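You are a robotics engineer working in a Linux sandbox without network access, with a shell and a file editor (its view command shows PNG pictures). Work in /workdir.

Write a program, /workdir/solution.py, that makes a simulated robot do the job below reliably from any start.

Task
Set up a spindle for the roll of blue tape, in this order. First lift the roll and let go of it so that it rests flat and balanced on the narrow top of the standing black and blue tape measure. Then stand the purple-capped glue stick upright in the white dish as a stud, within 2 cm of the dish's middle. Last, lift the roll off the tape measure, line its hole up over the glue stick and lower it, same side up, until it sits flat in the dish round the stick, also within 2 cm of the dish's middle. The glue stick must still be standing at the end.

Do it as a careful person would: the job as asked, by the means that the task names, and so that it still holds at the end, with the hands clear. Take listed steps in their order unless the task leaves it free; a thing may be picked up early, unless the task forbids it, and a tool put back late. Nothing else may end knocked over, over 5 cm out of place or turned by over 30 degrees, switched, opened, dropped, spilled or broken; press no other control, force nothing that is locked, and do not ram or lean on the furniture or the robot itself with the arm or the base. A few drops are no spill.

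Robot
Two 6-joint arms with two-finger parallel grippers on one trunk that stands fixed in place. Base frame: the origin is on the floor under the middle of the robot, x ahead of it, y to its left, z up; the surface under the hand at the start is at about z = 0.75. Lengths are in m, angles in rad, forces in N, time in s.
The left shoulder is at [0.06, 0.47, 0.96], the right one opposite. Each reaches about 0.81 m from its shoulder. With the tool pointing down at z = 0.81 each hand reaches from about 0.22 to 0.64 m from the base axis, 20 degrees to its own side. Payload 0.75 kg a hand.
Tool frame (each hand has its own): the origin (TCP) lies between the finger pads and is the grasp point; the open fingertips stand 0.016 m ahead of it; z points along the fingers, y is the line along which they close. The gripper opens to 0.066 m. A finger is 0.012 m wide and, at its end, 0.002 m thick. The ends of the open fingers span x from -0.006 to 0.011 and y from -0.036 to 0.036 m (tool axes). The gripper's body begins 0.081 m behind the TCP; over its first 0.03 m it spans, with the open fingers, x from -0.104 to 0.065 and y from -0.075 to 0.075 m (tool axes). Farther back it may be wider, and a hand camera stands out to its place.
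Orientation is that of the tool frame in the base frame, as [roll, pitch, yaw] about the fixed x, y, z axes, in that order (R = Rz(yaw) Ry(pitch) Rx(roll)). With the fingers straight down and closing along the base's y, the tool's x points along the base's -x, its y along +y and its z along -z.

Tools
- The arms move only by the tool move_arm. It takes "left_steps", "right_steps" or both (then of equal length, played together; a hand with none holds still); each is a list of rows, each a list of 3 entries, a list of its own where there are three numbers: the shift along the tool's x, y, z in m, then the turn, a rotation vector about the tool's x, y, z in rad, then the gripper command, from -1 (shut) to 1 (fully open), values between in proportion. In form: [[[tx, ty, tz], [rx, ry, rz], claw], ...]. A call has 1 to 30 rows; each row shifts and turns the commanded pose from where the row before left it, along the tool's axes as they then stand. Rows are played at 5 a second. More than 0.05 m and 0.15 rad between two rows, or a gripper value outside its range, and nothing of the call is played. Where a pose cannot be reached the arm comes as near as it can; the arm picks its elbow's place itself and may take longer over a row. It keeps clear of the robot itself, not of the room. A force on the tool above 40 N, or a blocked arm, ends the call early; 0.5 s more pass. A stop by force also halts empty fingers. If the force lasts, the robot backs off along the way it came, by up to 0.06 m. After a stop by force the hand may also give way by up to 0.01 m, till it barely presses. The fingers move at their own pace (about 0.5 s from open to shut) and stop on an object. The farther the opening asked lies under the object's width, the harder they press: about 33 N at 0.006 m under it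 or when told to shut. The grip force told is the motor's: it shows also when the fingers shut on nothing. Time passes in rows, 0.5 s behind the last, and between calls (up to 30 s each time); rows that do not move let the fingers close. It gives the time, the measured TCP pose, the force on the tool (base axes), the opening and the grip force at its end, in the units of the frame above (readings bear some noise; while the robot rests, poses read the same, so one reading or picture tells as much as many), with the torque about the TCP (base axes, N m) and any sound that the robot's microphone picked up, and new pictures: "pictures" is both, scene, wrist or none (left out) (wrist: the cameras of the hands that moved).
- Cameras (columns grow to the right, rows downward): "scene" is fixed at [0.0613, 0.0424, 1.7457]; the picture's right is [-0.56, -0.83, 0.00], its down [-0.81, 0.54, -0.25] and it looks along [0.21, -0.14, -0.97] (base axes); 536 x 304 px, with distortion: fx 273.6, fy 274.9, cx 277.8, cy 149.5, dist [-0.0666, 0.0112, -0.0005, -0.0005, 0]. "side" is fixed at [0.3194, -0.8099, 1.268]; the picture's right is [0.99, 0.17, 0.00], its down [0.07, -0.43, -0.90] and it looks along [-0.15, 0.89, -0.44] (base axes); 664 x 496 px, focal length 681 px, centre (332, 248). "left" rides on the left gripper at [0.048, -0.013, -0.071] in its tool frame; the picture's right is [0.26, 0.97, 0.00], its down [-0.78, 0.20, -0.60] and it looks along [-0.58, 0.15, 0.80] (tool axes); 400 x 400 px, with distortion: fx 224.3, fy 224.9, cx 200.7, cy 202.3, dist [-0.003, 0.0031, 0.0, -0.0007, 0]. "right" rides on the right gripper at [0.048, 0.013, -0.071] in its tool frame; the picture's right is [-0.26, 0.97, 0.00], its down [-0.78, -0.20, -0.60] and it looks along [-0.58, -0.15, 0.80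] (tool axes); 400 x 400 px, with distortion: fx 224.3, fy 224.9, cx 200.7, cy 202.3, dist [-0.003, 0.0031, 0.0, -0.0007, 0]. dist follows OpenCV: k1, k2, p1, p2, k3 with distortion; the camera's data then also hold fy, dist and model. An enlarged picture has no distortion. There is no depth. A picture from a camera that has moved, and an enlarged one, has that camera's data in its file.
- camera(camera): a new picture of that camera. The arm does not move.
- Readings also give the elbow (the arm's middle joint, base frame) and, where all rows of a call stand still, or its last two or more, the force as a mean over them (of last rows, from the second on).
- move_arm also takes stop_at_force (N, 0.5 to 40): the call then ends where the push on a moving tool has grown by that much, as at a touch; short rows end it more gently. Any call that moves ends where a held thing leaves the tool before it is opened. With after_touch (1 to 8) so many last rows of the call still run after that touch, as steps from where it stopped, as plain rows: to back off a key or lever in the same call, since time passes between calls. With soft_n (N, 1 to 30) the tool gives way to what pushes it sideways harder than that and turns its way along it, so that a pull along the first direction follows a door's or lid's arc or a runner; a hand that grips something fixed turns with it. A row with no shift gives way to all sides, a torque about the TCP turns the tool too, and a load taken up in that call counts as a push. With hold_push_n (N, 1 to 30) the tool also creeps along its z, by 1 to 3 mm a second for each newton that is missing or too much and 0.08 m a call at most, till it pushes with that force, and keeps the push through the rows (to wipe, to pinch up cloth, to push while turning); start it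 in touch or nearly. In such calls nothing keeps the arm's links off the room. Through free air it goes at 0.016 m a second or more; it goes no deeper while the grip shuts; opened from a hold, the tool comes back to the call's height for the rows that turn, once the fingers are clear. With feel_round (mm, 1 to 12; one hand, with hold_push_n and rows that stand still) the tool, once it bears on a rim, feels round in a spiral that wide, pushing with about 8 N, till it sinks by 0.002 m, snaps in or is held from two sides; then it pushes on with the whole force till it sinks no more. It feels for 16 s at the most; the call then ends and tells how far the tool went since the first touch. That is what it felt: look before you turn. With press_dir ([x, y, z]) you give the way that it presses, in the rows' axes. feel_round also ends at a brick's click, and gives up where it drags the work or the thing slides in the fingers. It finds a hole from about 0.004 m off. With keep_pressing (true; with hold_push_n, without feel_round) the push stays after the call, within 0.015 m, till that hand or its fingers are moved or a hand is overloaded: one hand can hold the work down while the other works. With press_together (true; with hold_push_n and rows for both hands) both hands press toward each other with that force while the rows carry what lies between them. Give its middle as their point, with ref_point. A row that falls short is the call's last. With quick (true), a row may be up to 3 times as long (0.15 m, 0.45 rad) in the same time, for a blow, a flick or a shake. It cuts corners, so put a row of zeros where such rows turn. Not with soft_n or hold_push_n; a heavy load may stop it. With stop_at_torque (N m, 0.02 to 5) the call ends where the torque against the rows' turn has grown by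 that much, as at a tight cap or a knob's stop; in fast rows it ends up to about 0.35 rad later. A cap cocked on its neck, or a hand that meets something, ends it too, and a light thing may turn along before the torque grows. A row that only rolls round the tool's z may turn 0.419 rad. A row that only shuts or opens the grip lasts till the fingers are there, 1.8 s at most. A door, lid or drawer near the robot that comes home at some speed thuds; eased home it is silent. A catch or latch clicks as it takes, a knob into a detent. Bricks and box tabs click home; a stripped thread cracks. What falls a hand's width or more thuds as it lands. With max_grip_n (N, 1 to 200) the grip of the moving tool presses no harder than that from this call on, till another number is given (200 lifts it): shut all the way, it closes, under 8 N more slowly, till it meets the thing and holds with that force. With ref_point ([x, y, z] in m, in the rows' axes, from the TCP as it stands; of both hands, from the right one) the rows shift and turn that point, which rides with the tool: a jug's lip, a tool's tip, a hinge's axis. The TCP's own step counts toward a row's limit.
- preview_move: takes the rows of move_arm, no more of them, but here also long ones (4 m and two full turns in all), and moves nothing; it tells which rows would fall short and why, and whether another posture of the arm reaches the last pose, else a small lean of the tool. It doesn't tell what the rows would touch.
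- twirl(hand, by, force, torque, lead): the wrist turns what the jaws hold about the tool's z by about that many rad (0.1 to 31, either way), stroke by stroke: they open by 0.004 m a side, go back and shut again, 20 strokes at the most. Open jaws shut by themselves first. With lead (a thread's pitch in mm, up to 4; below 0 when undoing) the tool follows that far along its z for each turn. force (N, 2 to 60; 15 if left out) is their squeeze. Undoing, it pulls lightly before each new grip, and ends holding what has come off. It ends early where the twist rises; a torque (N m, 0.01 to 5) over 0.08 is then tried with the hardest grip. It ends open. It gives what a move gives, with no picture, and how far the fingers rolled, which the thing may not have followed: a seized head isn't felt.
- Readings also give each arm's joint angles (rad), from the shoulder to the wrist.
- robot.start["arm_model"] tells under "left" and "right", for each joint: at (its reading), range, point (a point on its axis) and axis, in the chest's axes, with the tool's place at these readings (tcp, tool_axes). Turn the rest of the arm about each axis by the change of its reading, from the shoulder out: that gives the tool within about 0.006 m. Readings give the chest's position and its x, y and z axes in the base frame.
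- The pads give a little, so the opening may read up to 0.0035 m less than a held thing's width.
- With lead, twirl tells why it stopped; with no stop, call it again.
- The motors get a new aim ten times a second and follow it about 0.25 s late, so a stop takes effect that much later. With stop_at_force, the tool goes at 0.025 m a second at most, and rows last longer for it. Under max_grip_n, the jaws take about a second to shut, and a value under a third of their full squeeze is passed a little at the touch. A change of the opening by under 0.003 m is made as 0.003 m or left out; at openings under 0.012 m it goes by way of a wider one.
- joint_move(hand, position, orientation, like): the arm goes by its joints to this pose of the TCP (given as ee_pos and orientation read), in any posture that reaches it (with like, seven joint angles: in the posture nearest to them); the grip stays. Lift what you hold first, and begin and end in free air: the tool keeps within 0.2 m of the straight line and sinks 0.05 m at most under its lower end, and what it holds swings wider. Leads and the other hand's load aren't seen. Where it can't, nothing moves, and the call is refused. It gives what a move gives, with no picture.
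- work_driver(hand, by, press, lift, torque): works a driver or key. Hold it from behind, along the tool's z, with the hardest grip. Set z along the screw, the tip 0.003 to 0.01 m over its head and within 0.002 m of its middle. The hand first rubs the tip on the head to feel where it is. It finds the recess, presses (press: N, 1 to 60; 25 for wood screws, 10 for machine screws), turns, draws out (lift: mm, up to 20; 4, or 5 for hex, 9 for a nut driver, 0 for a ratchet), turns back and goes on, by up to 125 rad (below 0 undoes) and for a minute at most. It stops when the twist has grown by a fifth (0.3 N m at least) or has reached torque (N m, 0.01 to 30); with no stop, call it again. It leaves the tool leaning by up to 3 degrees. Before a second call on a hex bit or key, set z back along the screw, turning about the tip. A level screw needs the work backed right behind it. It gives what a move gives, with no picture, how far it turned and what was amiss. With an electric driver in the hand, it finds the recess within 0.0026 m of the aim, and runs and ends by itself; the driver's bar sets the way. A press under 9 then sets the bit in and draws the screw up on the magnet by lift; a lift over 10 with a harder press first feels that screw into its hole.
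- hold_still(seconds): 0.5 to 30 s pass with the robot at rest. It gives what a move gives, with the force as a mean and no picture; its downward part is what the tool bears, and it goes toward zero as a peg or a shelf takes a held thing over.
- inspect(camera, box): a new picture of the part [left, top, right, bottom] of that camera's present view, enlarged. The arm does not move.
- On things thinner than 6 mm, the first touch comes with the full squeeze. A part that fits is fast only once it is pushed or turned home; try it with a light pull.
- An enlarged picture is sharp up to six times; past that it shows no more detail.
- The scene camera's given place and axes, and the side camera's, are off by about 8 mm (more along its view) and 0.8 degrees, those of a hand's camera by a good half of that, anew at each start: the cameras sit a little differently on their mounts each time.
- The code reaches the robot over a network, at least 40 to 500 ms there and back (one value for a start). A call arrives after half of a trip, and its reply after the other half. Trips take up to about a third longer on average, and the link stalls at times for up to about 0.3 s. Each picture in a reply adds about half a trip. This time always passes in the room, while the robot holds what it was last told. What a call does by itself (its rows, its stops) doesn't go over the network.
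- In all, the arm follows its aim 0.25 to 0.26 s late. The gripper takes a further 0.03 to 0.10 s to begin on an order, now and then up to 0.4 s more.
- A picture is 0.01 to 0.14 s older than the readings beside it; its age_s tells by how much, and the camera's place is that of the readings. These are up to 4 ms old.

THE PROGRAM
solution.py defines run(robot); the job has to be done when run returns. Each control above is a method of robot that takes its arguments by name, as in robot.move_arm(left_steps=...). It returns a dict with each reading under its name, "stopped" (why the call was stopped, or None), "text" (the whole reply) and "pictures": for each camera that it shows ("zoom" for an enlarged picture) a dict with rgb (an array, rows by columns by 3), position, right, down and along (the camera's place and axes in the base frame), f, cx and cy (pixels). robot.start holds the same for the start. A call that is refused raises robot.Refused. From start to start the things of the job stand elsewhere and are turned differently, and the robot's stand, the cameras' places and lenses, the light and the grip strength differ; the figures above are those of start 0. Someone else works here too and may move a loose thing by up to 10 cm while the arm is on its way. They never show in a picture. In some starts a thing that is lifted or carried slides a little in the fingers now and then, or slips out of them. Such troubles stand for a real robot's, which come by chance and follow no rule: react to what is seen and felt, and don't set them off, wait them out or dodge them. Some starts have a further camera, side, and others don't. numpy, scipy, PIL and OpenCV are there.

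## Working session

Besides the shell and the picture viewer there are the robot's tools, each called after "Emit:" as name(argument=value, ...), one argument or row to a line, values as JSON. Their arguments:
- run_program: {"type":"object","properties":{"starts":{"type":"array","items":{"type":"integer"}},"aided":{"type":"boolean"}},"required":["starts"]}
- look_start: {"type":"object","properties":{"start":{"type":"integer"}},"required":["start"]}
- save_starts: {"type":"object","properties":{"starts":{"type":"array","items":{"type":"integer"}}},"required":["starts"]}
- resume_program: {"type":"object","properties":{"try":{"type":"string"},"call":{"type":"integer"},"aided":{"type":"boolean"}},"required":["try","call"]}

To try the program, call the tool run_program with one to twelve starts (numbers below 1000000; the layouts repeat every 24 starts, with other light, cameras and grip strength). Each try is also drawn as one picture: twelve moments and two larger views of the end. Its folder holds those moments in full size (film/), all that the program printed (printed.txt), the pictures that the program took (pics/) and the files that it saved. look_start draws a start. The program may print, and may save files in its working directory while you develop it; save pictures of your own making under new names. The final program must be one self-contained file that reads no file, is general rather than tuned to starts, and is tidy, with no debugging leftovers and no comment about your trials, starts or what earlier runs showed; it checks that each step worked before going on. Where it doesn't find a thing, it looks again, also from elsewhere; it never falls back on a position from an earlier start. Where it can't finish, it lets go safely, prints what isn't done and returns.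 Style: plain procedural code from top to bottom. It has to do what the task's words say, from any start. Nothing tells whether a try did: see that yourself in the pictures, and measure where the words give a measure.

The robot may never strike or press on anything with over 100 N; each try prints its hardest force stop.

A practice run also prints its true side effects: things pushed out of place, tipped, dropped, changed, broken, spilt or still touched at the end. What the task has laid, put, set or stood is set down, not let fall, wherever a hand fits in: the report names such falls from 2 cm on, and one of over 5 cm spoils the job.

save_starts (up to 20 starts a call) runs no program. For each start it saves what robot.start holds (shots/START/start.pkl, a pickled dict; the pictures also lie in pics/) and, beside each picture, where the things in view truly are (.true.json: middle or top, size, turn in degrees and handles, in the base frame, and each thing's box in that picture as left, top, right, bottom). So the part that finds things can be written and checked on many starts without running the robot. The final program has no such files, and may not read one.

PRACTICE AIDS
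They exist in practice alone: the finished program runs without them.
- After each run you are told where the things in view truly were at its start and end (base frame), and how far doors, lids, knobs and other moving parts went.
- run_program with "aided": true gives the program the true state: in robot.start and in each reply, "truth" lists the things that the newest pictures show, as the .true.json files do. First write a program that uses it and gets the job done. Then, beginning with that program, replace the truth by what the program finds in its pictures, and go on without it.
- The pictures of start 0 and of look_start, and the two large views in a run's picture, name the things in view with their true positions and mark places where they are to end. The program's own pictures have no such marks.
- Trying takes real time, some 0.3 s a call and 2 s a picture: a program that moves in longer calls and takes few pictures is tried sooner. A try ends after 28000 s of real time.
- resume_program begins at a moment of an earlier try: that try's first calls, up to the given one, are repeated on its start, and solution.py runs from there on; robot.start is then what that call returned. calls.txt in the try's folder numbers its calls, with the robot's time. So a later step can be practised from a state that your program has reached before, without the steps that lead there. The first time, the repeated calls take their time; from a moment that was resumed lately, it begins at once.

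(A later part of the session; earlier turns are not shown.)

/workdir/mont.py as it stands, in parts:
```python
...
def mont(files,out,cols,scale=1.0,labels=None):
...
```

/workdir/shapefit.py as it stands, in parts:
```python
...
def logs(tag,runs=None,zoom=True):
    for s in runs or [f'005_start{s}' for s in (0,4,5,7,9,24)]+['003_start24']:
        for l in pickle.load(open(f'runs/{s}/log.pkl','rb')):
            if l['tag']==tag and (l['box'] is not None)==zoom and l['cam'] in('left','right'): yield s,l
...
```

View /workdir/v/a.png

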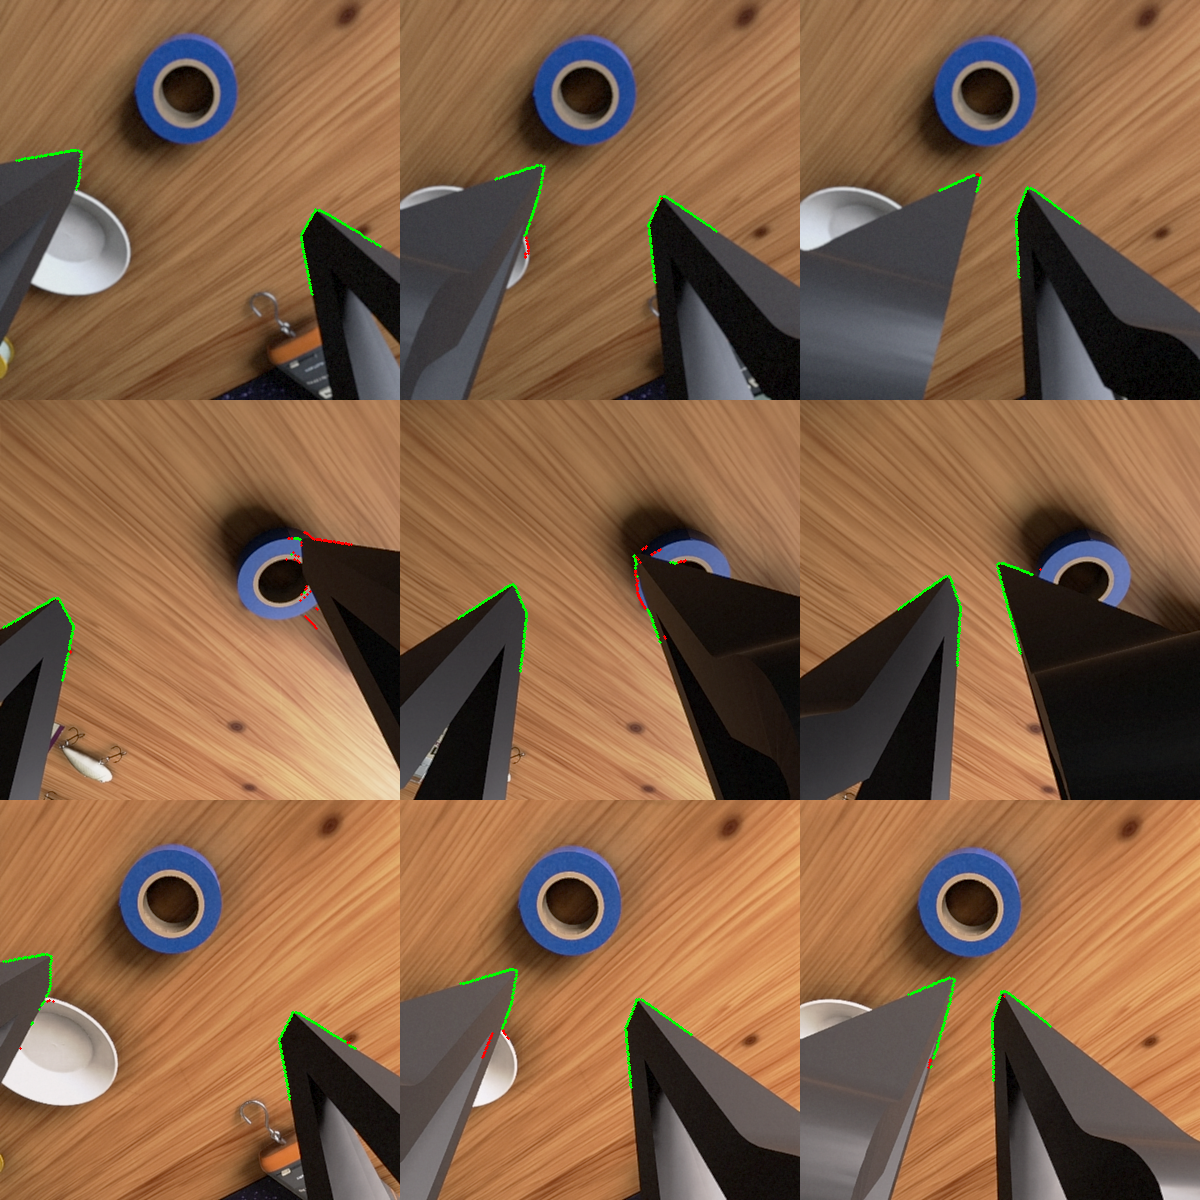

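```bash
cd /workdir && ls && cat explib.py && cat vis0.py && cat kin.py
```

```text
an2.py
an3.py
an4.py
an5.py
exp1.py
exp2.py
exp3.py
exp4.py
explib.py
kin.py
mont.py
pics
reach.py
runs
sf_dish.py
sf_fing.py
sf_roll.py
sf_stick.py
sf_tm.py
shapefit.py
shots
solution.py
start0
tab.py
v
vis0.py
import numpy as np, pickle, cv2
from scipy.spatial.transform import Rotation as Rot
np.set_printoptions(precision=4, suppress=True, linewidth=160)
class X:
    def __init__(s, robot):
        s.r=robot; s.last=robot.start; s.log=[]
        s.cmd={h:s.pose(h) for h in ('left','right')}
        s.claw={'left':1.0,'right':1.0}
        s.truth={}
        s.upd(robot.start)
    def upd(s,o):
        if 'truth' in o:
            t=o['truth']
            if isinstance(t,dict): t=t.get('things',t)
            for x in t:
                s.truth[x['name']]=x
    def pose(s,h,o=None):
        o=o or s.last
        return np.array(o[h+'_ee_pos']), Rot.from_euler('xyz',o[h+'_orientation']).as_matrix()
    def go(s,h,p,R=None,claw=None,step=0.04,rstep=0.12,still=0,quiet=False,**kw):
        p0,R0=s.cmd[h]; R=R0 if R is None else R; p=np.array(p,float)
        if claw is not None: s.claw[h]=claw
        rv=Rot.from_matrix(R0.T@R).as_rotvec()
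        n=int(max(1,np.ceil(np.linalg.norm(p-p0)/step),np.ceil(np.linalg.norm(rv)/rstep)))
        rows=[];Rc=R0
        for i in range(n):
            rows.append([(Rc.T@(p-p0)/n).tolist(),(rv/n).tolist(),s.claw[h]]); Rc=Rc@Rot.from_rotvec(rv/n).as_matrix()
        rows+=[[[0,0,0],[0,0,0],s.claw[h]]]*still
        for i in range(0,len(rows),30):
            o=s.r.move_arm(**{h+'_steps':rows[i:i+30]},**kw)
        s.last=o; s.cmd[h]=(p,R); s.upd(o)
        q,Q=s.pose(h)
        if not quiet: print(h,'t',o['clock'],'cmd',p,'err mm',(q-p)*1000,'rot deg',np.degrees(Rot.from_matrix(Q@R.T).as_rotvec()).round(2),'F',o[h+'_wrist_force'],'gap',o[h+'_finger_gap'],o[h+'_grasp_force'],o['stopped'])
        return o
    def pic(s,cam,tag='',box=None):
        o=s.r.camera(camera=cam) if box is None else s.r.inspect(camera=cam,box=[int(b) for b in box])
        s.upd(o)
        p=o['pictures'][cam if box is None else 'zoom']
        s.log.append(dict(tag=tag,cam=cam,box=box,pic=p,read={k:v for k,v in s.last.items() if k not in('pictures','arm_model')},o={k:v for k,v in o.items() if k!='pictures'},truth=dict(s.truth)))
        return p
    def save(s): pickle.dump(s.log,open('log.pkl','wb'))
def toolR(head,tilt):
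    # head: horizontal direction the camera looks toward; tilt: fingers lean that way
    return Rot.from_euler('z',head).as_matrix()@Rot.from_euler('y',-tilt).as_matrix()@np.diag([-1.,1,-1])
def proj(p,X):
    d=np.asarray(X)-p['position']; z=d@p['along']
    return np.array([p['cx']+p['f']*(d@p['right'])/z,p['cy']+p.get('fy',p['f'])*(d@p['down'])/z])
import numpy as np, cv2
from scipy.spatial.transform import Rotation as Rot
from scipy.ndimage import map_coordinates, gaussian_filter1d
np.set_printoptions(precision=4, suppress=True, linewidth=170)
def frame(R,p):
    T=np.eye(4);T[:3,:3]=R;T[:3,3]=p;return T
def rot(v): return Rot.from_rotvec(v).as_matrix()
def camT(p): return frame(Rot.from_matrix(np.column_stack([p['right'],p['down'],p['along']])).as_matrix(),p['position'])
def tr(T,X): return X@T[:3,:3].T+T[:3,3]
def px(p,X):
    x=X[...,0]/X[...,2];y=X[...,1]/X[...,2]
    if p.get('dist') is not None:
        k1,k2,p1,p2,k3=p['dist'];r=x*x+y*y;g=1+k1*r+k2*r*r+k3*r**3
        x,y=x*g+2*p1*x*y+p2*(r+2*x*x),y*g+p1*(r+2*y*y)+2*p2*x*y
    return np.stack([p['f']*x+p['cx']-.5,p.get('fy',p['f'])*y+p['cy']-.5],-1)
def ring(r,z,n=96):
    a=np.arange(n)*2*np.pi/n
    return np.column_stack([r*np.cos(a),r*np.sin(a),np.full(n,z)])
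def outline(p,T,V,n=120):
    U=px(p,tr(T,V)); h=cv2.convexHull(U.astype(np.float32),returnPoints=False)[:,0]
    h=np.r_[h,h[0]]; d=np.diff(U[h],axis=0); L=np.hypot(*d.T); S=np.r_[0,np.cumsum(L)]
    s=(np.arange(n)+.5)/n*S[-1]; i=np.searchsorted(S,s)-1; f=((s-S[i])/L[i])[:,None]
    X=V[h[i]]*(1-f)+V[h[i+1]]*f
    N=np.column_stack([d[i,1],-d[i,0]])/L[i,None]
    return X,N
def warm(c): return np.log((c[...,0]+8)/(c[...,2]+8))
def edges(img,U,N,reach,sign):
    s=np.arange(-reach-3,reach+3.01,.5)
    P=(U[:,None]+N[:,None]*s[None,:,None]).astype(np.float32)
    C=cv2.remap(img,P[...,0],P[...,1],cv2.INTER_LINEAR,borderMode=cv2.BORDER_REPLICATE)
    G=np.linalg.norm(gaussian_filter1d(C,2,axis=1,order=1),axis=2)*2
    W=gaussian_filter1d(warm(C),2.5,axis=1,order=1)*2*sign
    sc=np.sqrt(G*np.clip(W,0,None)) if sign else np.sqrt(G*.05)
    sc[:,:6]=0;sc[:,-6:]=0
    k=sc.argmax(1);a=np.arange(len(U))
    k=np.clip(k,4,len(s)-5)
    win=k[:,None]+np.arange(-3,4); k=win[a,G[a[:,None],win].argmax(1)]
    l,m,r=G[a,k-1],G[a,k],G[a,k+1]
    off=s[k]+.5*np.clip(.5*(l-r)/np.minimum(l-2*m+r,-1e-6),-1,1)
    ok=(sc.max(1)>.25)&(U.min(1)>3)&(U[:,0]<img.shape[1]-4)&(U[:,1]<img.shape[0]-4)
    return off,ok
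def fit(p,T,parts,reaches=(30,20,12,8,5,3,3),prior=(1,1,1,.1,.1,1e-3),dbg=None):
    img=p['rgb'].astype(np.float32)
    for reach in reaches:
        Xs,Ns,Ts,Is=[],[],[],[]
        for j,(V,sign) in enumerate(parts):
            X,N=outline(p,T,V);U=px(p,tr(T,X));off,ok=edges(img,U,N,reach,sign)
            Xs.append(X[ok]);Ns.append(N[ok]);Ts.append((U+N*off[:,None])[ok]);Is.append(np.full(ok.sum(),j))
        X,N,G,I=map(np.concatenate,(Xs,Ns,Ts,Is))
        for it in range(4):
            res=lambda T:((px(p,tr(T,X))-G)*N).sum(1)
            r=res(T);J=np.column_stack([(res(T@frame(rot(d[3:]),d[:3]))-r)/1e-6 for d in np.eye(6)*1e-6])
            w=1/(1+(r/(reach/6))**2)
            H=J.T@(J*w[:,None])+np.diag(1/np.array(prior)**2)*reach**2
            d=-np.linalg.solve(H,J.T@(w*r));T=T@frame(rot(d[3:]),d[:3])
    r=res(T)
    if dbg is not None:
        im=p['rgb'][...,::-1].copy()
        for g,e in zip(G,r): cv2.circle(im,tuple(np.round(g).astype(int)),1,(0,255,0) if abs(e)<1 else (0,0,255),-1)
        dbg.append(im)
    return T,r,I
def ray(p,u):
    return np.array([(u[0]+.5-p['cx'])/p['f'],(u[1]+.5-p['cy'])/p.get('fy',p['f']),1])
def blob(p,kind):
    c=cv2.GaussianBlur(p['rgb'].astype(np.float32),(0,0),2);w=warm(c)
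    m={'insulating tape':w<-.6,'trinket dish':(w<.45)&(c.min(2)>90)}[kind]
    n,lab,st,ce=cv2.connectedComponentsWithStats(m.astype(np.uint8))
    k=1+st[1:,4].argmax();return st[k,:2]+st[k,2:4]/2
import numpy as np
from scipy.spatial.transform import Rotation as Rot
class Arm:
    def __init__(s,m,chest=(0,0,0.96)):
        s.idx=[0,1,3,4,5,6]
        s.at=np.array(m['at'])[s.idx]; s.pt=np.array(m['point'])[s.idx]+chest; s.ax=np.array(m['axis'])[s.idx]
        s.ax/=np.linalg.norm(s.ax,axis=1)[:,None]
        s.tcp=np.array(m['tcp'])+chest; s.R=Rot.from_matrix(np.array(m['tool_axes']).T).as_matrix()
    def fk(s,q,jac=False):
        R=np.eye(3);t=np.zeros(3);A=[];P=[]
        for i in range(6):
            A.append(R@s.ax[i]);P.append(R@s.pt[i]+t)
            Q=Rot.from_rotvec(s.ax[i]*(q[i]-s.at[i])).as_matrix()
            t=t+R@(s.pt[i]-Q@s.pt[i]);R=R@Q
        p=R@s.tcp+t;R=R@s.R
        if jac: return p,R,np.array([np.r_[np.cross(a,p-c),a] for a,c in zip(A,P)]).T
        return p,R
    def ik(s,p,R,q):
        q=np.array(q,float)
        for i in range(30):
            a,A,J=s.fk(q,True)
            e=np.r_[p-a,Rot.from_matrix(R@A.T).as_rotvec()]
            if np.abs(e).max()<1e-7: break
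            q=q+np.linalg.solve(J.T@J+1e-6*np.eye(6),J.T@e)
        return q
```

```bash
cd /workdir && cat shapefit.py && cat sf_tm.py && cat sf_fing.py && cat mont.py
```

```text
from vis0 import *
import pickle,sys
from mont import mont
from scipy.optimize import least_squares
from scipy.sparse import lil_matrix
def outl(p,T,V,n):
    U=px(p,tr(T,V)); h=cv2.convexHull(U.astype(np.float32),returnPoints=False)[:,0]
    h=np.r_[h,h[0]]; d=np.diff(U[h],axis=0); L=np.hypot(*d.T); S=np.r_[0,np.cumsum(L)]
    s=(np.arange(n)+.5)/n*S[-1]; i=np.searchsorted(S,s)-1; f=((s-S[i])/L[i])[:,None]
    return h[i],h[i+1],f,np.column_stack([d[i,1],-d[i,0]])/L[i,None]
def joint(items,shape,th0,sig,rounds=3,reach=5,n=120,keep=None,pp=None):
    # items: list of [pic,T,extra]; shape(th,extra)->[(V,sign)]
    th=np.array(th0,float)
    for rd in range(rounds):
        C=[]
        for p,T,ex in items:
            img=p['rgb'].astype(np.float32);c=[]
            for j,(V,sign) in enumerate(shape(th,ex)):
                a,b,f,N=outl(p,T,V,n);X=V[a]*(1-f)+V[b]*f;U=px(p,tr(T,X));off,ok=edges(img,U,N,reach,sign)
                if keep: ok&=keep(j,X,N,T,U,p)
                c.append((a[ok],b[ok],f[ok],N[ok],(U+N*off[:,None])[ok]))
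            C.append(c)
        def res1(k,th,d):
            p,T,ex=items[k];T=T@frame(rot(d[3:]),d[:3])
            return np.concatenate([((px(p,tr(T,V[a]*(1-f)+V[b]*f))-G)*N).sum(1) for (V,s),(a,b,f,N,G) in zip(shape(th,ex),C[k])])
        for it in range(4):
            H=np.diag(1/np.array(sig)**2.);g=(th-th0)/np.array(sig)**2.;B=[];allr=[]
            for k in range(len(items)):
                z=np.zeros(6);r=res1(k,th,z);w=1/(1+(r/.7)**2)/2.**2;allr.append(r)
                Js=np.column_stack([(res1(k,th+e,z)-r)/1e-3 for e in np.eye(len(th))*1e-3])
                Jp=np.column_stack([(res1(k,th,e)-r)/1e-6 for e in np.eye(6)*1e-6])
                A=Jp.T@(Jp*w[:,None])+np.diag(1/np.array(pp or [.1,.1,.1,.1,.1,.01])**2);Ai=np.linalg.inv(A);M=Jp.T@(Js*w[:,None]);gp=Jp.T@(w*r)
                H+=Js.T@(Js*w[:,None])-M.T@Ai@M;g+=Js.T@(w*r)-M.T@Ai@gp;B.append((Ai,M,gp))
            dt=-np.linalg.solve(H,g);th=th+dt
            for itm,(Ai,M,gp) in zip(items,B):
                d=-Ai@(gp+M@dt);itm[1]=itm[1]@frame(rot(d[3:]),d[:3])
        print('round',rd,th.round(2),'med',np.median(np.abs(np.concatenate(allr))).round(3))
    print('sd',np.sqrt(np.diag(np.linalg.inv(H))).round(2))
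    dbg=[]
    for (p,T,ex),c,r in zip(items,C,allr):
        im=(255*(p['rgb'][...,::-1]/255.)**.7).astype(np.uint8).copy()
        for g_,e in zip(np.concatenate([x[4] for x in c]),r): cv2.circle(im,tuple(np.round(g_).astype(int)),1,(0,255,0) if abs(e)<1 else (0,0,255),-1)
        dbg.append(im)
    return th,dbg,allr
def logs(tag,runs=None,zoom=True):
    for s in runs or [f'005_start{s}' for s in (0,4,5,7,9,24)]+['003_start24']:
        for l in pickle.load(open(f'runs/{s}/log.pkl','rb')):
            if l['tag']==tag and (l['box'] is not None)==zoom and l['cam'] in('left','right'): yield s,l
def report(s,l,T,c):
    p=l['pic'];W=camT(p)@T;h=l['cam']
    tcp=np.array(l['read'][h+'_ee_pos']);Rt=Rot.from_euler('xyz',l['read'][h+'_orientation']).as_matrix()
    E=np.cross(W[:3,2],[0,0,1]);terr=c-rot(E)@(W[:3,3]-tcp)-tcp
    head=np.arctan2(-Rt[0,1],Rt[1,1]);H=rot([0,0,head])
    return f"{s[9:]:2} {h[0]} q {np.array(l['read'][h+'_joint angles'])[[0,1,3,5]].round(2)} err rtz {(H.T@terr*1e3).round(1)} E rt {np.degrees(H.T@E)[:2].round(1)}"
def sides(tag):
    for s in ['006_start38','006_start30','006_start22','003_start24']:
        for l in pickle.load(open(f'runs/{s}/log.pkl','rb')):
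            if l['tag']==tag and l['cam']=='side': yield s,l
def slide(p,T,parts,R=90):
    img=cv2.GaussianBlur(p['rgb'].astype(np.float32),(0,0),2);w=np.clip(warm(img),-.3,1.0)
    best=[];z=T[2,3]
    g=np.stack(np.meshgrid(np.arange(-R,R+1,3),np.arange(-R,R+1,3)),-1).reshape(-1,1,2);sc=0
    for V,sign in parts[:1]:
        X,N=outline(p,T,V,60);U=px(p,tr(T,X))
        f=lambda P:cv2.remap(w,P[...,0].astype(np.float32),P[...,1].astype(np.float32),cv2.INTER_LINEAR,borderMode=cv2.BORDER_REPLICATE)
        sc=sc+sign*(f(U+g+N*8)-f(U+g-N*8)).mean(1)
    T=T.copy();T[:2,3]+=g[np.argmax(sc),0]*z/p['f'];return T
from shapefit import *
from scipy.interpolate import CubicSpline
ANG=np.radians([0,20,40,60,80,100,120,140,160,180,200])
def shape(t,ex):
    cx,cz=-1.7,33.
    a=np.radians(np.arange(0,201,8));r=CubicSpline(ANG,t[:11])(a)
    P=np.r_[np.column_stack([cx+r*np.cos(a),cz+r*np.sin(a)]),[(t[11],t[12]),(t[13],0),(t[14],0),(t[15],t[16])]]
    hw,dr,dr2,dy,dx,dz=t[17:23]
    body=np.concatenate([np.column_stack([P[:,0],np.full(len(P),y),P[:,1]]) for y in(-hw,hw)])
    b=np.arange(40)*np.pi/20
    disc=lambda s:np.concatenate([np.column_stack([dx+r*np.cos(b),np.full(40,s*y),dz+r*np.sin(b)]) for r,y in((dr,hw),(dr2,dy))])
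    sx,sz,sa,L,W,L2,W2,H2,H1=t[23:32];b=np.arange(24)*np.pi/12
    sq=lambda v:np.sign(v)*np.abs(v)**.7
    u=np.array([np.cos(np.radians(sa)),0,-np.sin(np.radians(sa))]);n=np.array([-u[2],0,u[0]])
    sl=np.concatenate([np.array([sx,0,sz])+h*n+np.outer(l*sq(np.cos(b)),u)+np.outer(w*sq(np.sin(b)),[0,1,0]) for l,w,h in((L,W,H1),(L2,W2,H2))])
    z=np.array([0,0,33.])
    return [((v-z)*1e-3,1) for v in (body,sl,disc(1),disc(-1))]
def inside(p,T,V,U,m=1.5):
    h=cv2.convexHull(px(p,tr(T,V)).astype(np.float32))
    return np.array([cv2.pointPolygonTest(h,(float(u[0]),float(u[1])),True)>-m for u in U])
th0=np.array([35.6,34.5,34.5,34,32.8,31.7,32,33,33.2,33.8,36.2, -35.7,4.3,-32.7,33.1,35.2,7.4, 14,26.7,25.5,16,-1.7,33, 20.5,59,38,9.5,6.5,8,5,3.5,0.]);items=[];meta=[]
def keep(j,X,N,T,U,p):
    P=shape(th0,0);eye=np.linalg.inv(T)[:3,3]
    if j==0: return ~(inside(p,T,P[1][0],U)|inside(p,T,P[2][0],U)|inside(p,T,P[3][0],U))
    if j==1: return np.ones(len(U),bool)
    return np.full(len(U),eye[1]*(1 if j==2 else -1)>.03)
for s,l in list(logs('tape measure'))+list(sides('tape measure')):
    p=l['pic'];t=l['truth'][l['tag']];c=np.array(t['centre']);T=np.linalg.inv(camT(p))@frame(rot([0,0,np.radians(t['yaw'])]),c)
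    T=slide(p,T,shape(th0,0))
    T,r,I=fit(p,T,shape(th0,0)[:2],reaches=(14,12,8,8,5,5,3),prior=(1,1,.1,.05,.05,.3));items.append([p,T,None]);meta.append((s,l,c))
sig=np.r_[np.full(11,.7),np.full(6,1),.5,.3,1,1,.2,.2,1,1,5,1,1,2,1.5,1.5,.01]
th,dbg,R=joint(items,shape,th0,sig,pp=[.1]*6,rounds=6,keep=keep,n=90)
print(th.round(1).tolist())
for (s,l,c),it,r in zip(meta,items,R):
    W=camT(it[0])@it[1]
    if l['cam']!='side':print(report(s,l,it[1],c),np.median(abs(r)).round(2),len(r),'yaw',round((np.degrees(np.arctan2(W[1,0],W[0,0]))-l['truth'][l['tag']]['yaw']+180)%360-180,1))
mont(dbg[1:-4:3][:8],'v/a.png',4,1)
from shapefit import *
def shape(t,g):
    out=[]
    for s in(-1,1):
        V=np.array([(t[0],0,16),(t[1],0,16),(t[0],t[2],16),(t[1],t[2],16),(t[3],t[4],-14),(t[5],t[4],-14),(t[6],t[7],-14),(t[5],t[7],-14)])*1e-3
        V[:,1]=s*(V[:,1]+g/2);out.append((V,1))
    return out
th0=np.array([6,-6,2,14,0,-14,14,10.]);items=[];meta=[]
keep=lambda j,X,N,T,U,p:X[:,2]>-.002
for s,l in logs('fingers'):
    p=l['pic'];h=l['cam'];g=l['read'][h+'_finger_gap']
    Tt=frame(Rot.from_euler('xyz',l['read'][h+'_orientation']).as_matrix(),l['read'][h+'_ee_pos'])
    T=np.linalg.inv(camT(p))@Tt
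    img=cv2.GaussianBlur(p['rgb'].astype(np.float32),(0,0),2);w=np.clip(warm(img),0,1.0)
    best=(-9,)
    XN=[outline(p,T,V,150) for V,_ in shape(th0,g)];X=np.concatenate([a for a,b in XN]);N=np.concatenate([b for a,b in XN]);k=X[:,2]>0.002;X=X[k];N=N[k]
    G=np.stack(np.meshgrid(*[np.arange(-8,8.1,.7)*1e-3]*3),-1).reshape(-1,1,3);U=px(p,tr(T,X)+G)
    f=lambda P:cv2.remap(w,P[...,0].astype(np.float32),P[...,1].astype(np.float32),cv2.INTER_LINEAR,borderMode=cv2.BORDER_REPLICATE)
    sc=(f(U+N*4)-f(U-N*4)).mean(1);T1=T.copy();T1[:3,3]+=G[sc.argmax(),0]
    items.append([p,T1,g]);meta.append((s,h,g,T))
th,dbg,R=joint(items,shape,th0,[.01,1,1,4,2,4,4,4],rounds=4,n=300,keep=keep,pp=[.1,.1,.1,.001,.001,.001],reach=8)
for (s,h,g,T),it,r in zip(meta,items,R):
    D=np.linalg.inv(it[1])@T
    print(s,h,g,((np.linalg.inv(it[1])[:3,3]-np.linalg.inv(T)[:3,3])*1e3).round(1),np.degrees(Rot.from_matrix(D[:3,:3]).as_rotvec()).round(1),np.median(abs(r)).round(2),len(r))
mont(dbg[:6]+dbg[-6:-3],'v/a.png',3,1)
import sys,cv2,numpy as np
def mont(files,out,cols,scale=1.0,labels=None):
    ims=[cv2.imread(f) if isinstance(f,str) else f for f in files]
    ims=[cv2.resize(i,None,fx=scale,fy=scale,interpolation=cv2.INTER_AREA if scale<1 else cv2.INTER_CUBIC) for i in ims]
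    h=max(i.shape[0] for i in ims);w=max(i.shape[1] for i in ims)
    rows=(len(ims)+cols-1)//cols
    M=np.zeros((rows*h,cols*w,3),np.uint8)
    for k,i in enumerate(ims):
        r,c=divmod(k,cols)
        M[r*h:r*h+i.shape[0],c*w:c*w+i.shape[1]]=i
        if labels: cv2.putText(M,str(labels[k]),(c*w+3,r*h+14),0,0.5,(0,255,0),1)
    cv2.imwrite(out,M)
if __name__=='__main__':
    mont(sys.argv[4:],sys.argv[1],int(sys.argv[2]),float(sys.argv[3]),[f.split('/')[-1][:-4] for f in sys.argv[4:]])
```

```bash
cd /workdir && sed -i 's/sx,sz,sa,L,W,L2,W2,H2,H1=t\[23:32\];b=np.arange(24)/sx,sz,sa,L,W,L2,W2,H2,H1=t[23:32];e=np.arange(24)/; s/l\*sq(np.cos(b))/l*sq(np.cos(e))/; s/w\*sq(np.sin(b))/w*sq(np.sin(e))/' sf_tm.py && python3 sf_tm.py | tail -32; cat exp4.py; ls runs
```

```text
  59.32  38.88   9.31   7.17   8.68   8.06   2.57   0.  ] med 0.435
round 5 [ 35.54  34.36  34.98  33.92  32.56  31.42  31.19  32.71  33.04  32.85  35.7  -35.1    4.3  -33.3   32.73  35.85   7.29  15.3   26.66  26.06  18.39  -1.93  33.17  21.41
  59.29  39.01   9.24   7.13   8.74   8.06   2.6    0.  ] med 0.435
sd [0.24 0.24 0.25 0.25 0.26 0.25 0.24 0.23 0.22 0.28 0.31 0.34 0.81 0.42 0.43 0.26 0.61 0.08 0.11 0.12 0.1  0.15 0.14 0.23 0.22 0.53 0.08 0.08 0.08 0.06 0.11 0.01]
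[35.5, 34.4, 35.0, 33.9, 32.6, 31.4, 31.2, 32.7, 33.0, 32.8, 35.7, -35.1, 4.3, -33.3, 32.7, 35.9, 7.3, 15.3, 26.7, 26.1, 18.4, -1.9, 33.2, 21.4, 59.3, 39.0, 9.2, 7.1, 8.7, 8.1, 2.6, 0.0]
0  l q [0.76 0.03 1.96 1.14] err rtz [-6.6 -5.4  3.5] E rt [-1.5  0.9] 0.35 264 yaw 0.2
0  l q [0.75 0.13 2.07 0.92] err rtz [-6.5 -3.5  3.7] E rt [-1.3  1.1] 0.37 269 yaw -0.3
0  l q [ 0.75 -0.29  2.38  0.59] err rtz [-6.4 -3.  -0.6] E rt [-0.8  1.3] 0.28 269 yaw 0.1
0  l q [ 0.75 -0.1   2.46  0.3 ] err rtz [-6.9  0.1 -0.4] E rt [-0.6  1.5] 0.37 270 yaw -0.4
4  l q [1.02 0.28 1.69 1.18] err rtz [ 1.7 -6.6 -4.6] E rt [-2.  -0.4] 0.57 252 yaw -1.3
4  l q [1.02 0.36 1.78 0.99] err rtz [ 1.5 -4.3 -4.3] E rt [-2.2 -0.5] 0.42 166 yaw -1.9
4  l q [ 1.02 -0.02  2.15  0.56] err rtz [ 4.9 -1.7 -2.8] E rt [-1.5  0. ] 0.36 258 yaw -2.2
4  l q [1.03 0.14 2.21 0.32] err rtz [ 4.7  1.4 -2.6] E rt [-1.3  0.3] 0.38 270 yaw -2.7
4  r q [1.2  0.56 1.25 0.88] err rtz [-1.3 -2.4  3.4] E rt [ 1.6 -0.7] 0.36 259 yaw 1.6
4  r q [1.2  0.67 1.28 0.74] err rtz [-0.3 -2.9  3.5] E rt [ 1.3 -0.7] 0.47 270 yaw 2.1
5  l q [0.34 0.18 1.77 1.19] err rtz [ 4.3  0.2 -1.2] E rt [ 2.7 -0.7] 0.35 259 yaw 1.2
5  l q [0.34 0.28 1.87 0.98] err rtz [ 4.3  2.  -0.2] E rt [ 2.3 -0.5] 0.31 265 yaw 1.3
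5  l q [ 0.34 -0.11  2.22  0.59] err rtz [ 4.7 -0.   2.3] E rt [ 2.4 -0.1] 0.31 256 yaw 1.0
5  l q [0.34 0.05 2.29 0.34] err rtz [4.  0.7 2.6] E rt [2.  0.1] 0.33 268 yaw 1.2
7  l q [0.78 0.35 1.56 0.77] err rtz [ 5.5 -2.5 -7.4] E rt [ 1.7 -0.7] 0.51 242 yaw 2.5
7  l q [0.78 0.48 1.59 0.6 ] err rtz [ 5.2 -1.5 -7.1] E rt [ 1.8 -0.8] 0.46 270 yaw 2.5
9  l q [ 0.66 -0.45  2.44  1.14] err rtz [12.3  5.3 -0.7] E rt [-2.6  2. ] 1.44 244 yaw 5.1
9  l q [ 0.66 -0.3   2.58  0.84] err rtz [ 4.8 -0.3  2. ] E rt [-1.3 -1.5] 0.43 224 yaw 4.4
9  l q [ 0.65 -0.94  2.75  0.86] err rtz [ 2.9 -2.8  5.5] E rt [ 1.7 -1.4] 0.31 205 yaw 3.6
9  l q [ 0.66 -0.66  2.91  0.43] err rtz [ 3.  -3.3  4.9] E rt [ 1.  -1.9] 0.48 194 yaw 4.1
24 l q [0.76 0.04 1.97 1.14] err rtz [-7.9  1.4  1. ] E rt [-0.7  1.7] 0.32 266 yaw 0.6
24 l q [0.75 0.14 2.07 0.91] err rtz [-8.2  3.3  1.2] E rt [-0.6  1.9] 0.3 270 yaw 0.1
24 l q [ 0.75 -0.29  2.38  0.59] err rtz [-6.5  3.4 -3.6] E rt [0.  2.1] 0.24 270 yaw 0.0
24 l q [ 0.76 -0.09  2.46  0.31] err rtz [-7.7  6.4 -3.1] E rt [0.2 2.2] 0.31 270 yaw -0.5
24 l q [0.76 0.02 2.1  1.03] err rtz [-7.8  1.7  1.6] E rt [-0.8  2. ] 0.27 270 yaw 0.2
24 l q [1.1  0.08 2.13 0.92] err rtz [-9.3 17.5  8.1] E rt [-7.1  3.3] 1.78 169 yaw 8.9
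24 l q [ 0.58 -0.15  2.42  0.87] err rtz [-8.8  1.1  2.7] E rt [-1.6  1. ] 0.38 268 yaw -0.1
def run(robot):
    x=X(robot)
    pc=x.pic('side','all')
    for n in ['tape measure','glue stick','trinket dish','insulating tape']:
        u=proj(pc,x.truth[n]['centre']); u=np.clip(u,[74,55],[664-74,496-55])
        x.pic('side',n,[u[0]-74,u[1]-55,u[0]+74,u[1]+55])
    x.save()
003_start24
004_start24
005_start0
005_start24
005_start4
005_start5
005_start7
005_start9
006_start22
006_start30
006_start38
```

View /workdir/v/a.png

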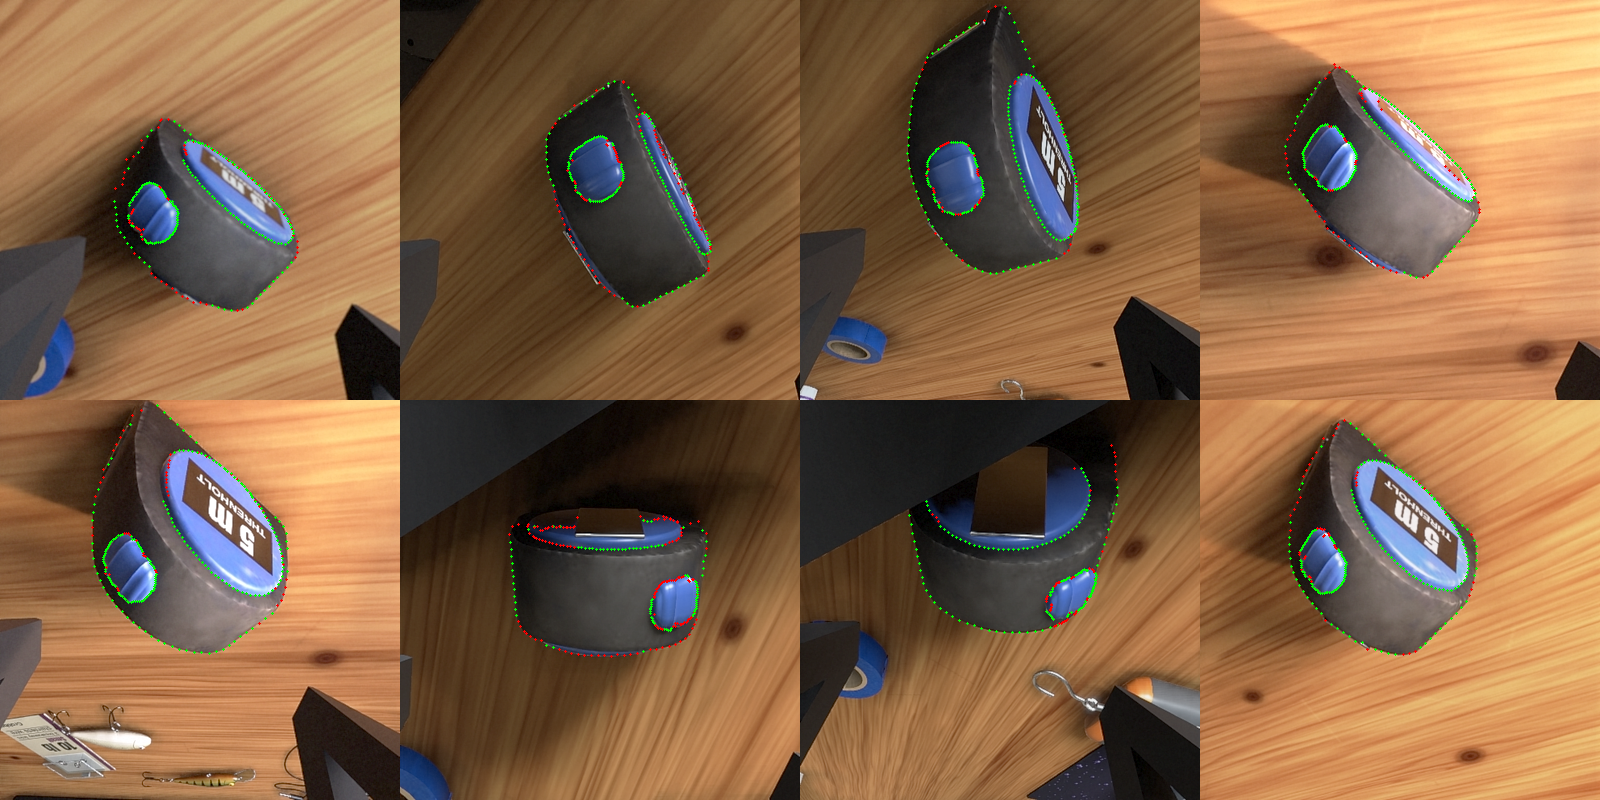

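```bash
cd /workdir && cat > t1.py <<'E'
from shapefit import *
import json
print(open('shots/0/pics/000_scene.true.json').read()[:1500])
ims=[]
for tag in ('glue stick','trinket dish','insulating tape'):
    L=list(logs(tag,zoom=False))
    for s,l in L[::max(1,len(L)//5)][:5]: ims.append(l['pic']['rgb'][...,::-1])
mont(ims,'v/a.png',5,.8)
E
python3 t1.py
```

```text
{"time_s": 0.0, "things": [{"name": "insulating tape", "centre": [0.335, 0.004, 0.759], "size": [0.062, 0.062, 0.019], "yaw": -46.0, "tilt": 0, "foot_top_z": [0.75, 0.769], "box": [234, 144, 252, 161]}, {"name": "tape measure", "centre": [0.316, 0.229, 0.783], "size": [0.072, 0.032, 0.067], "yaw": -155.0, "tilt": 1, "foot_top_z": [0.75, 0.817], "box": [180, 182, 204, 201]}, {"name": "glue stick", "centre": [0.28, -0.277, 0.798], "size": [0.025, 0.024, 0.097], "yaw": 60.0, "tilt": 0, "foot_top_z": [0.75, 0.847], "box": [310, 112, 320, 127]}, {"name": "trinket dish", "centre": [0.346, -0.149, 0.762], "size": [0.11, 0.11, 0.024], "yaw": -112.0, "tilt": 0, "foot_top_z": [0.75, 0.774], "box": [261, 113, 290, 140]}, {"name": "spool of fishing line", "centre": [0.365, -0.361, 0.76], "size": [0.08, 0.08, 0.021], "yaw": -90.0, "tilt": 0, "foot_top_z": [0.75, 0.771], "box": [307, 84, 329, 105]}, {"name": "scale hook", "centre": [0.531, -0.083, 0.757], "moves": "turns", "axis": [-0.26, 0.0, 0.97], "pivot": [0.555, -0.084, 0.763], "now": -0.1, "shut_open": [-100.0, 100.0]}, {"name": "scale ring", "centre": [0.557, -0.084, 0.764], "moves": "turns", "axis": [-0.01, -1.0, 0.0], "pivot": [0.56, -0.084, 0.764], "now": 15.1, "shut_open": [-100.0, 100.0]}, {"name": "load stem", "centre": [0.568, -0.084, 0.764], "moves": "slides", "axis": [-1.0, 0.01, 0.0], "now": -0.0, "shut_open": [-0.001, 0.006]}, {"name": "treble hook", "centre":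 [0.608, 0.096, 0.757], "size": [0.024, 0.018, 0.016], "yaw": 1
```

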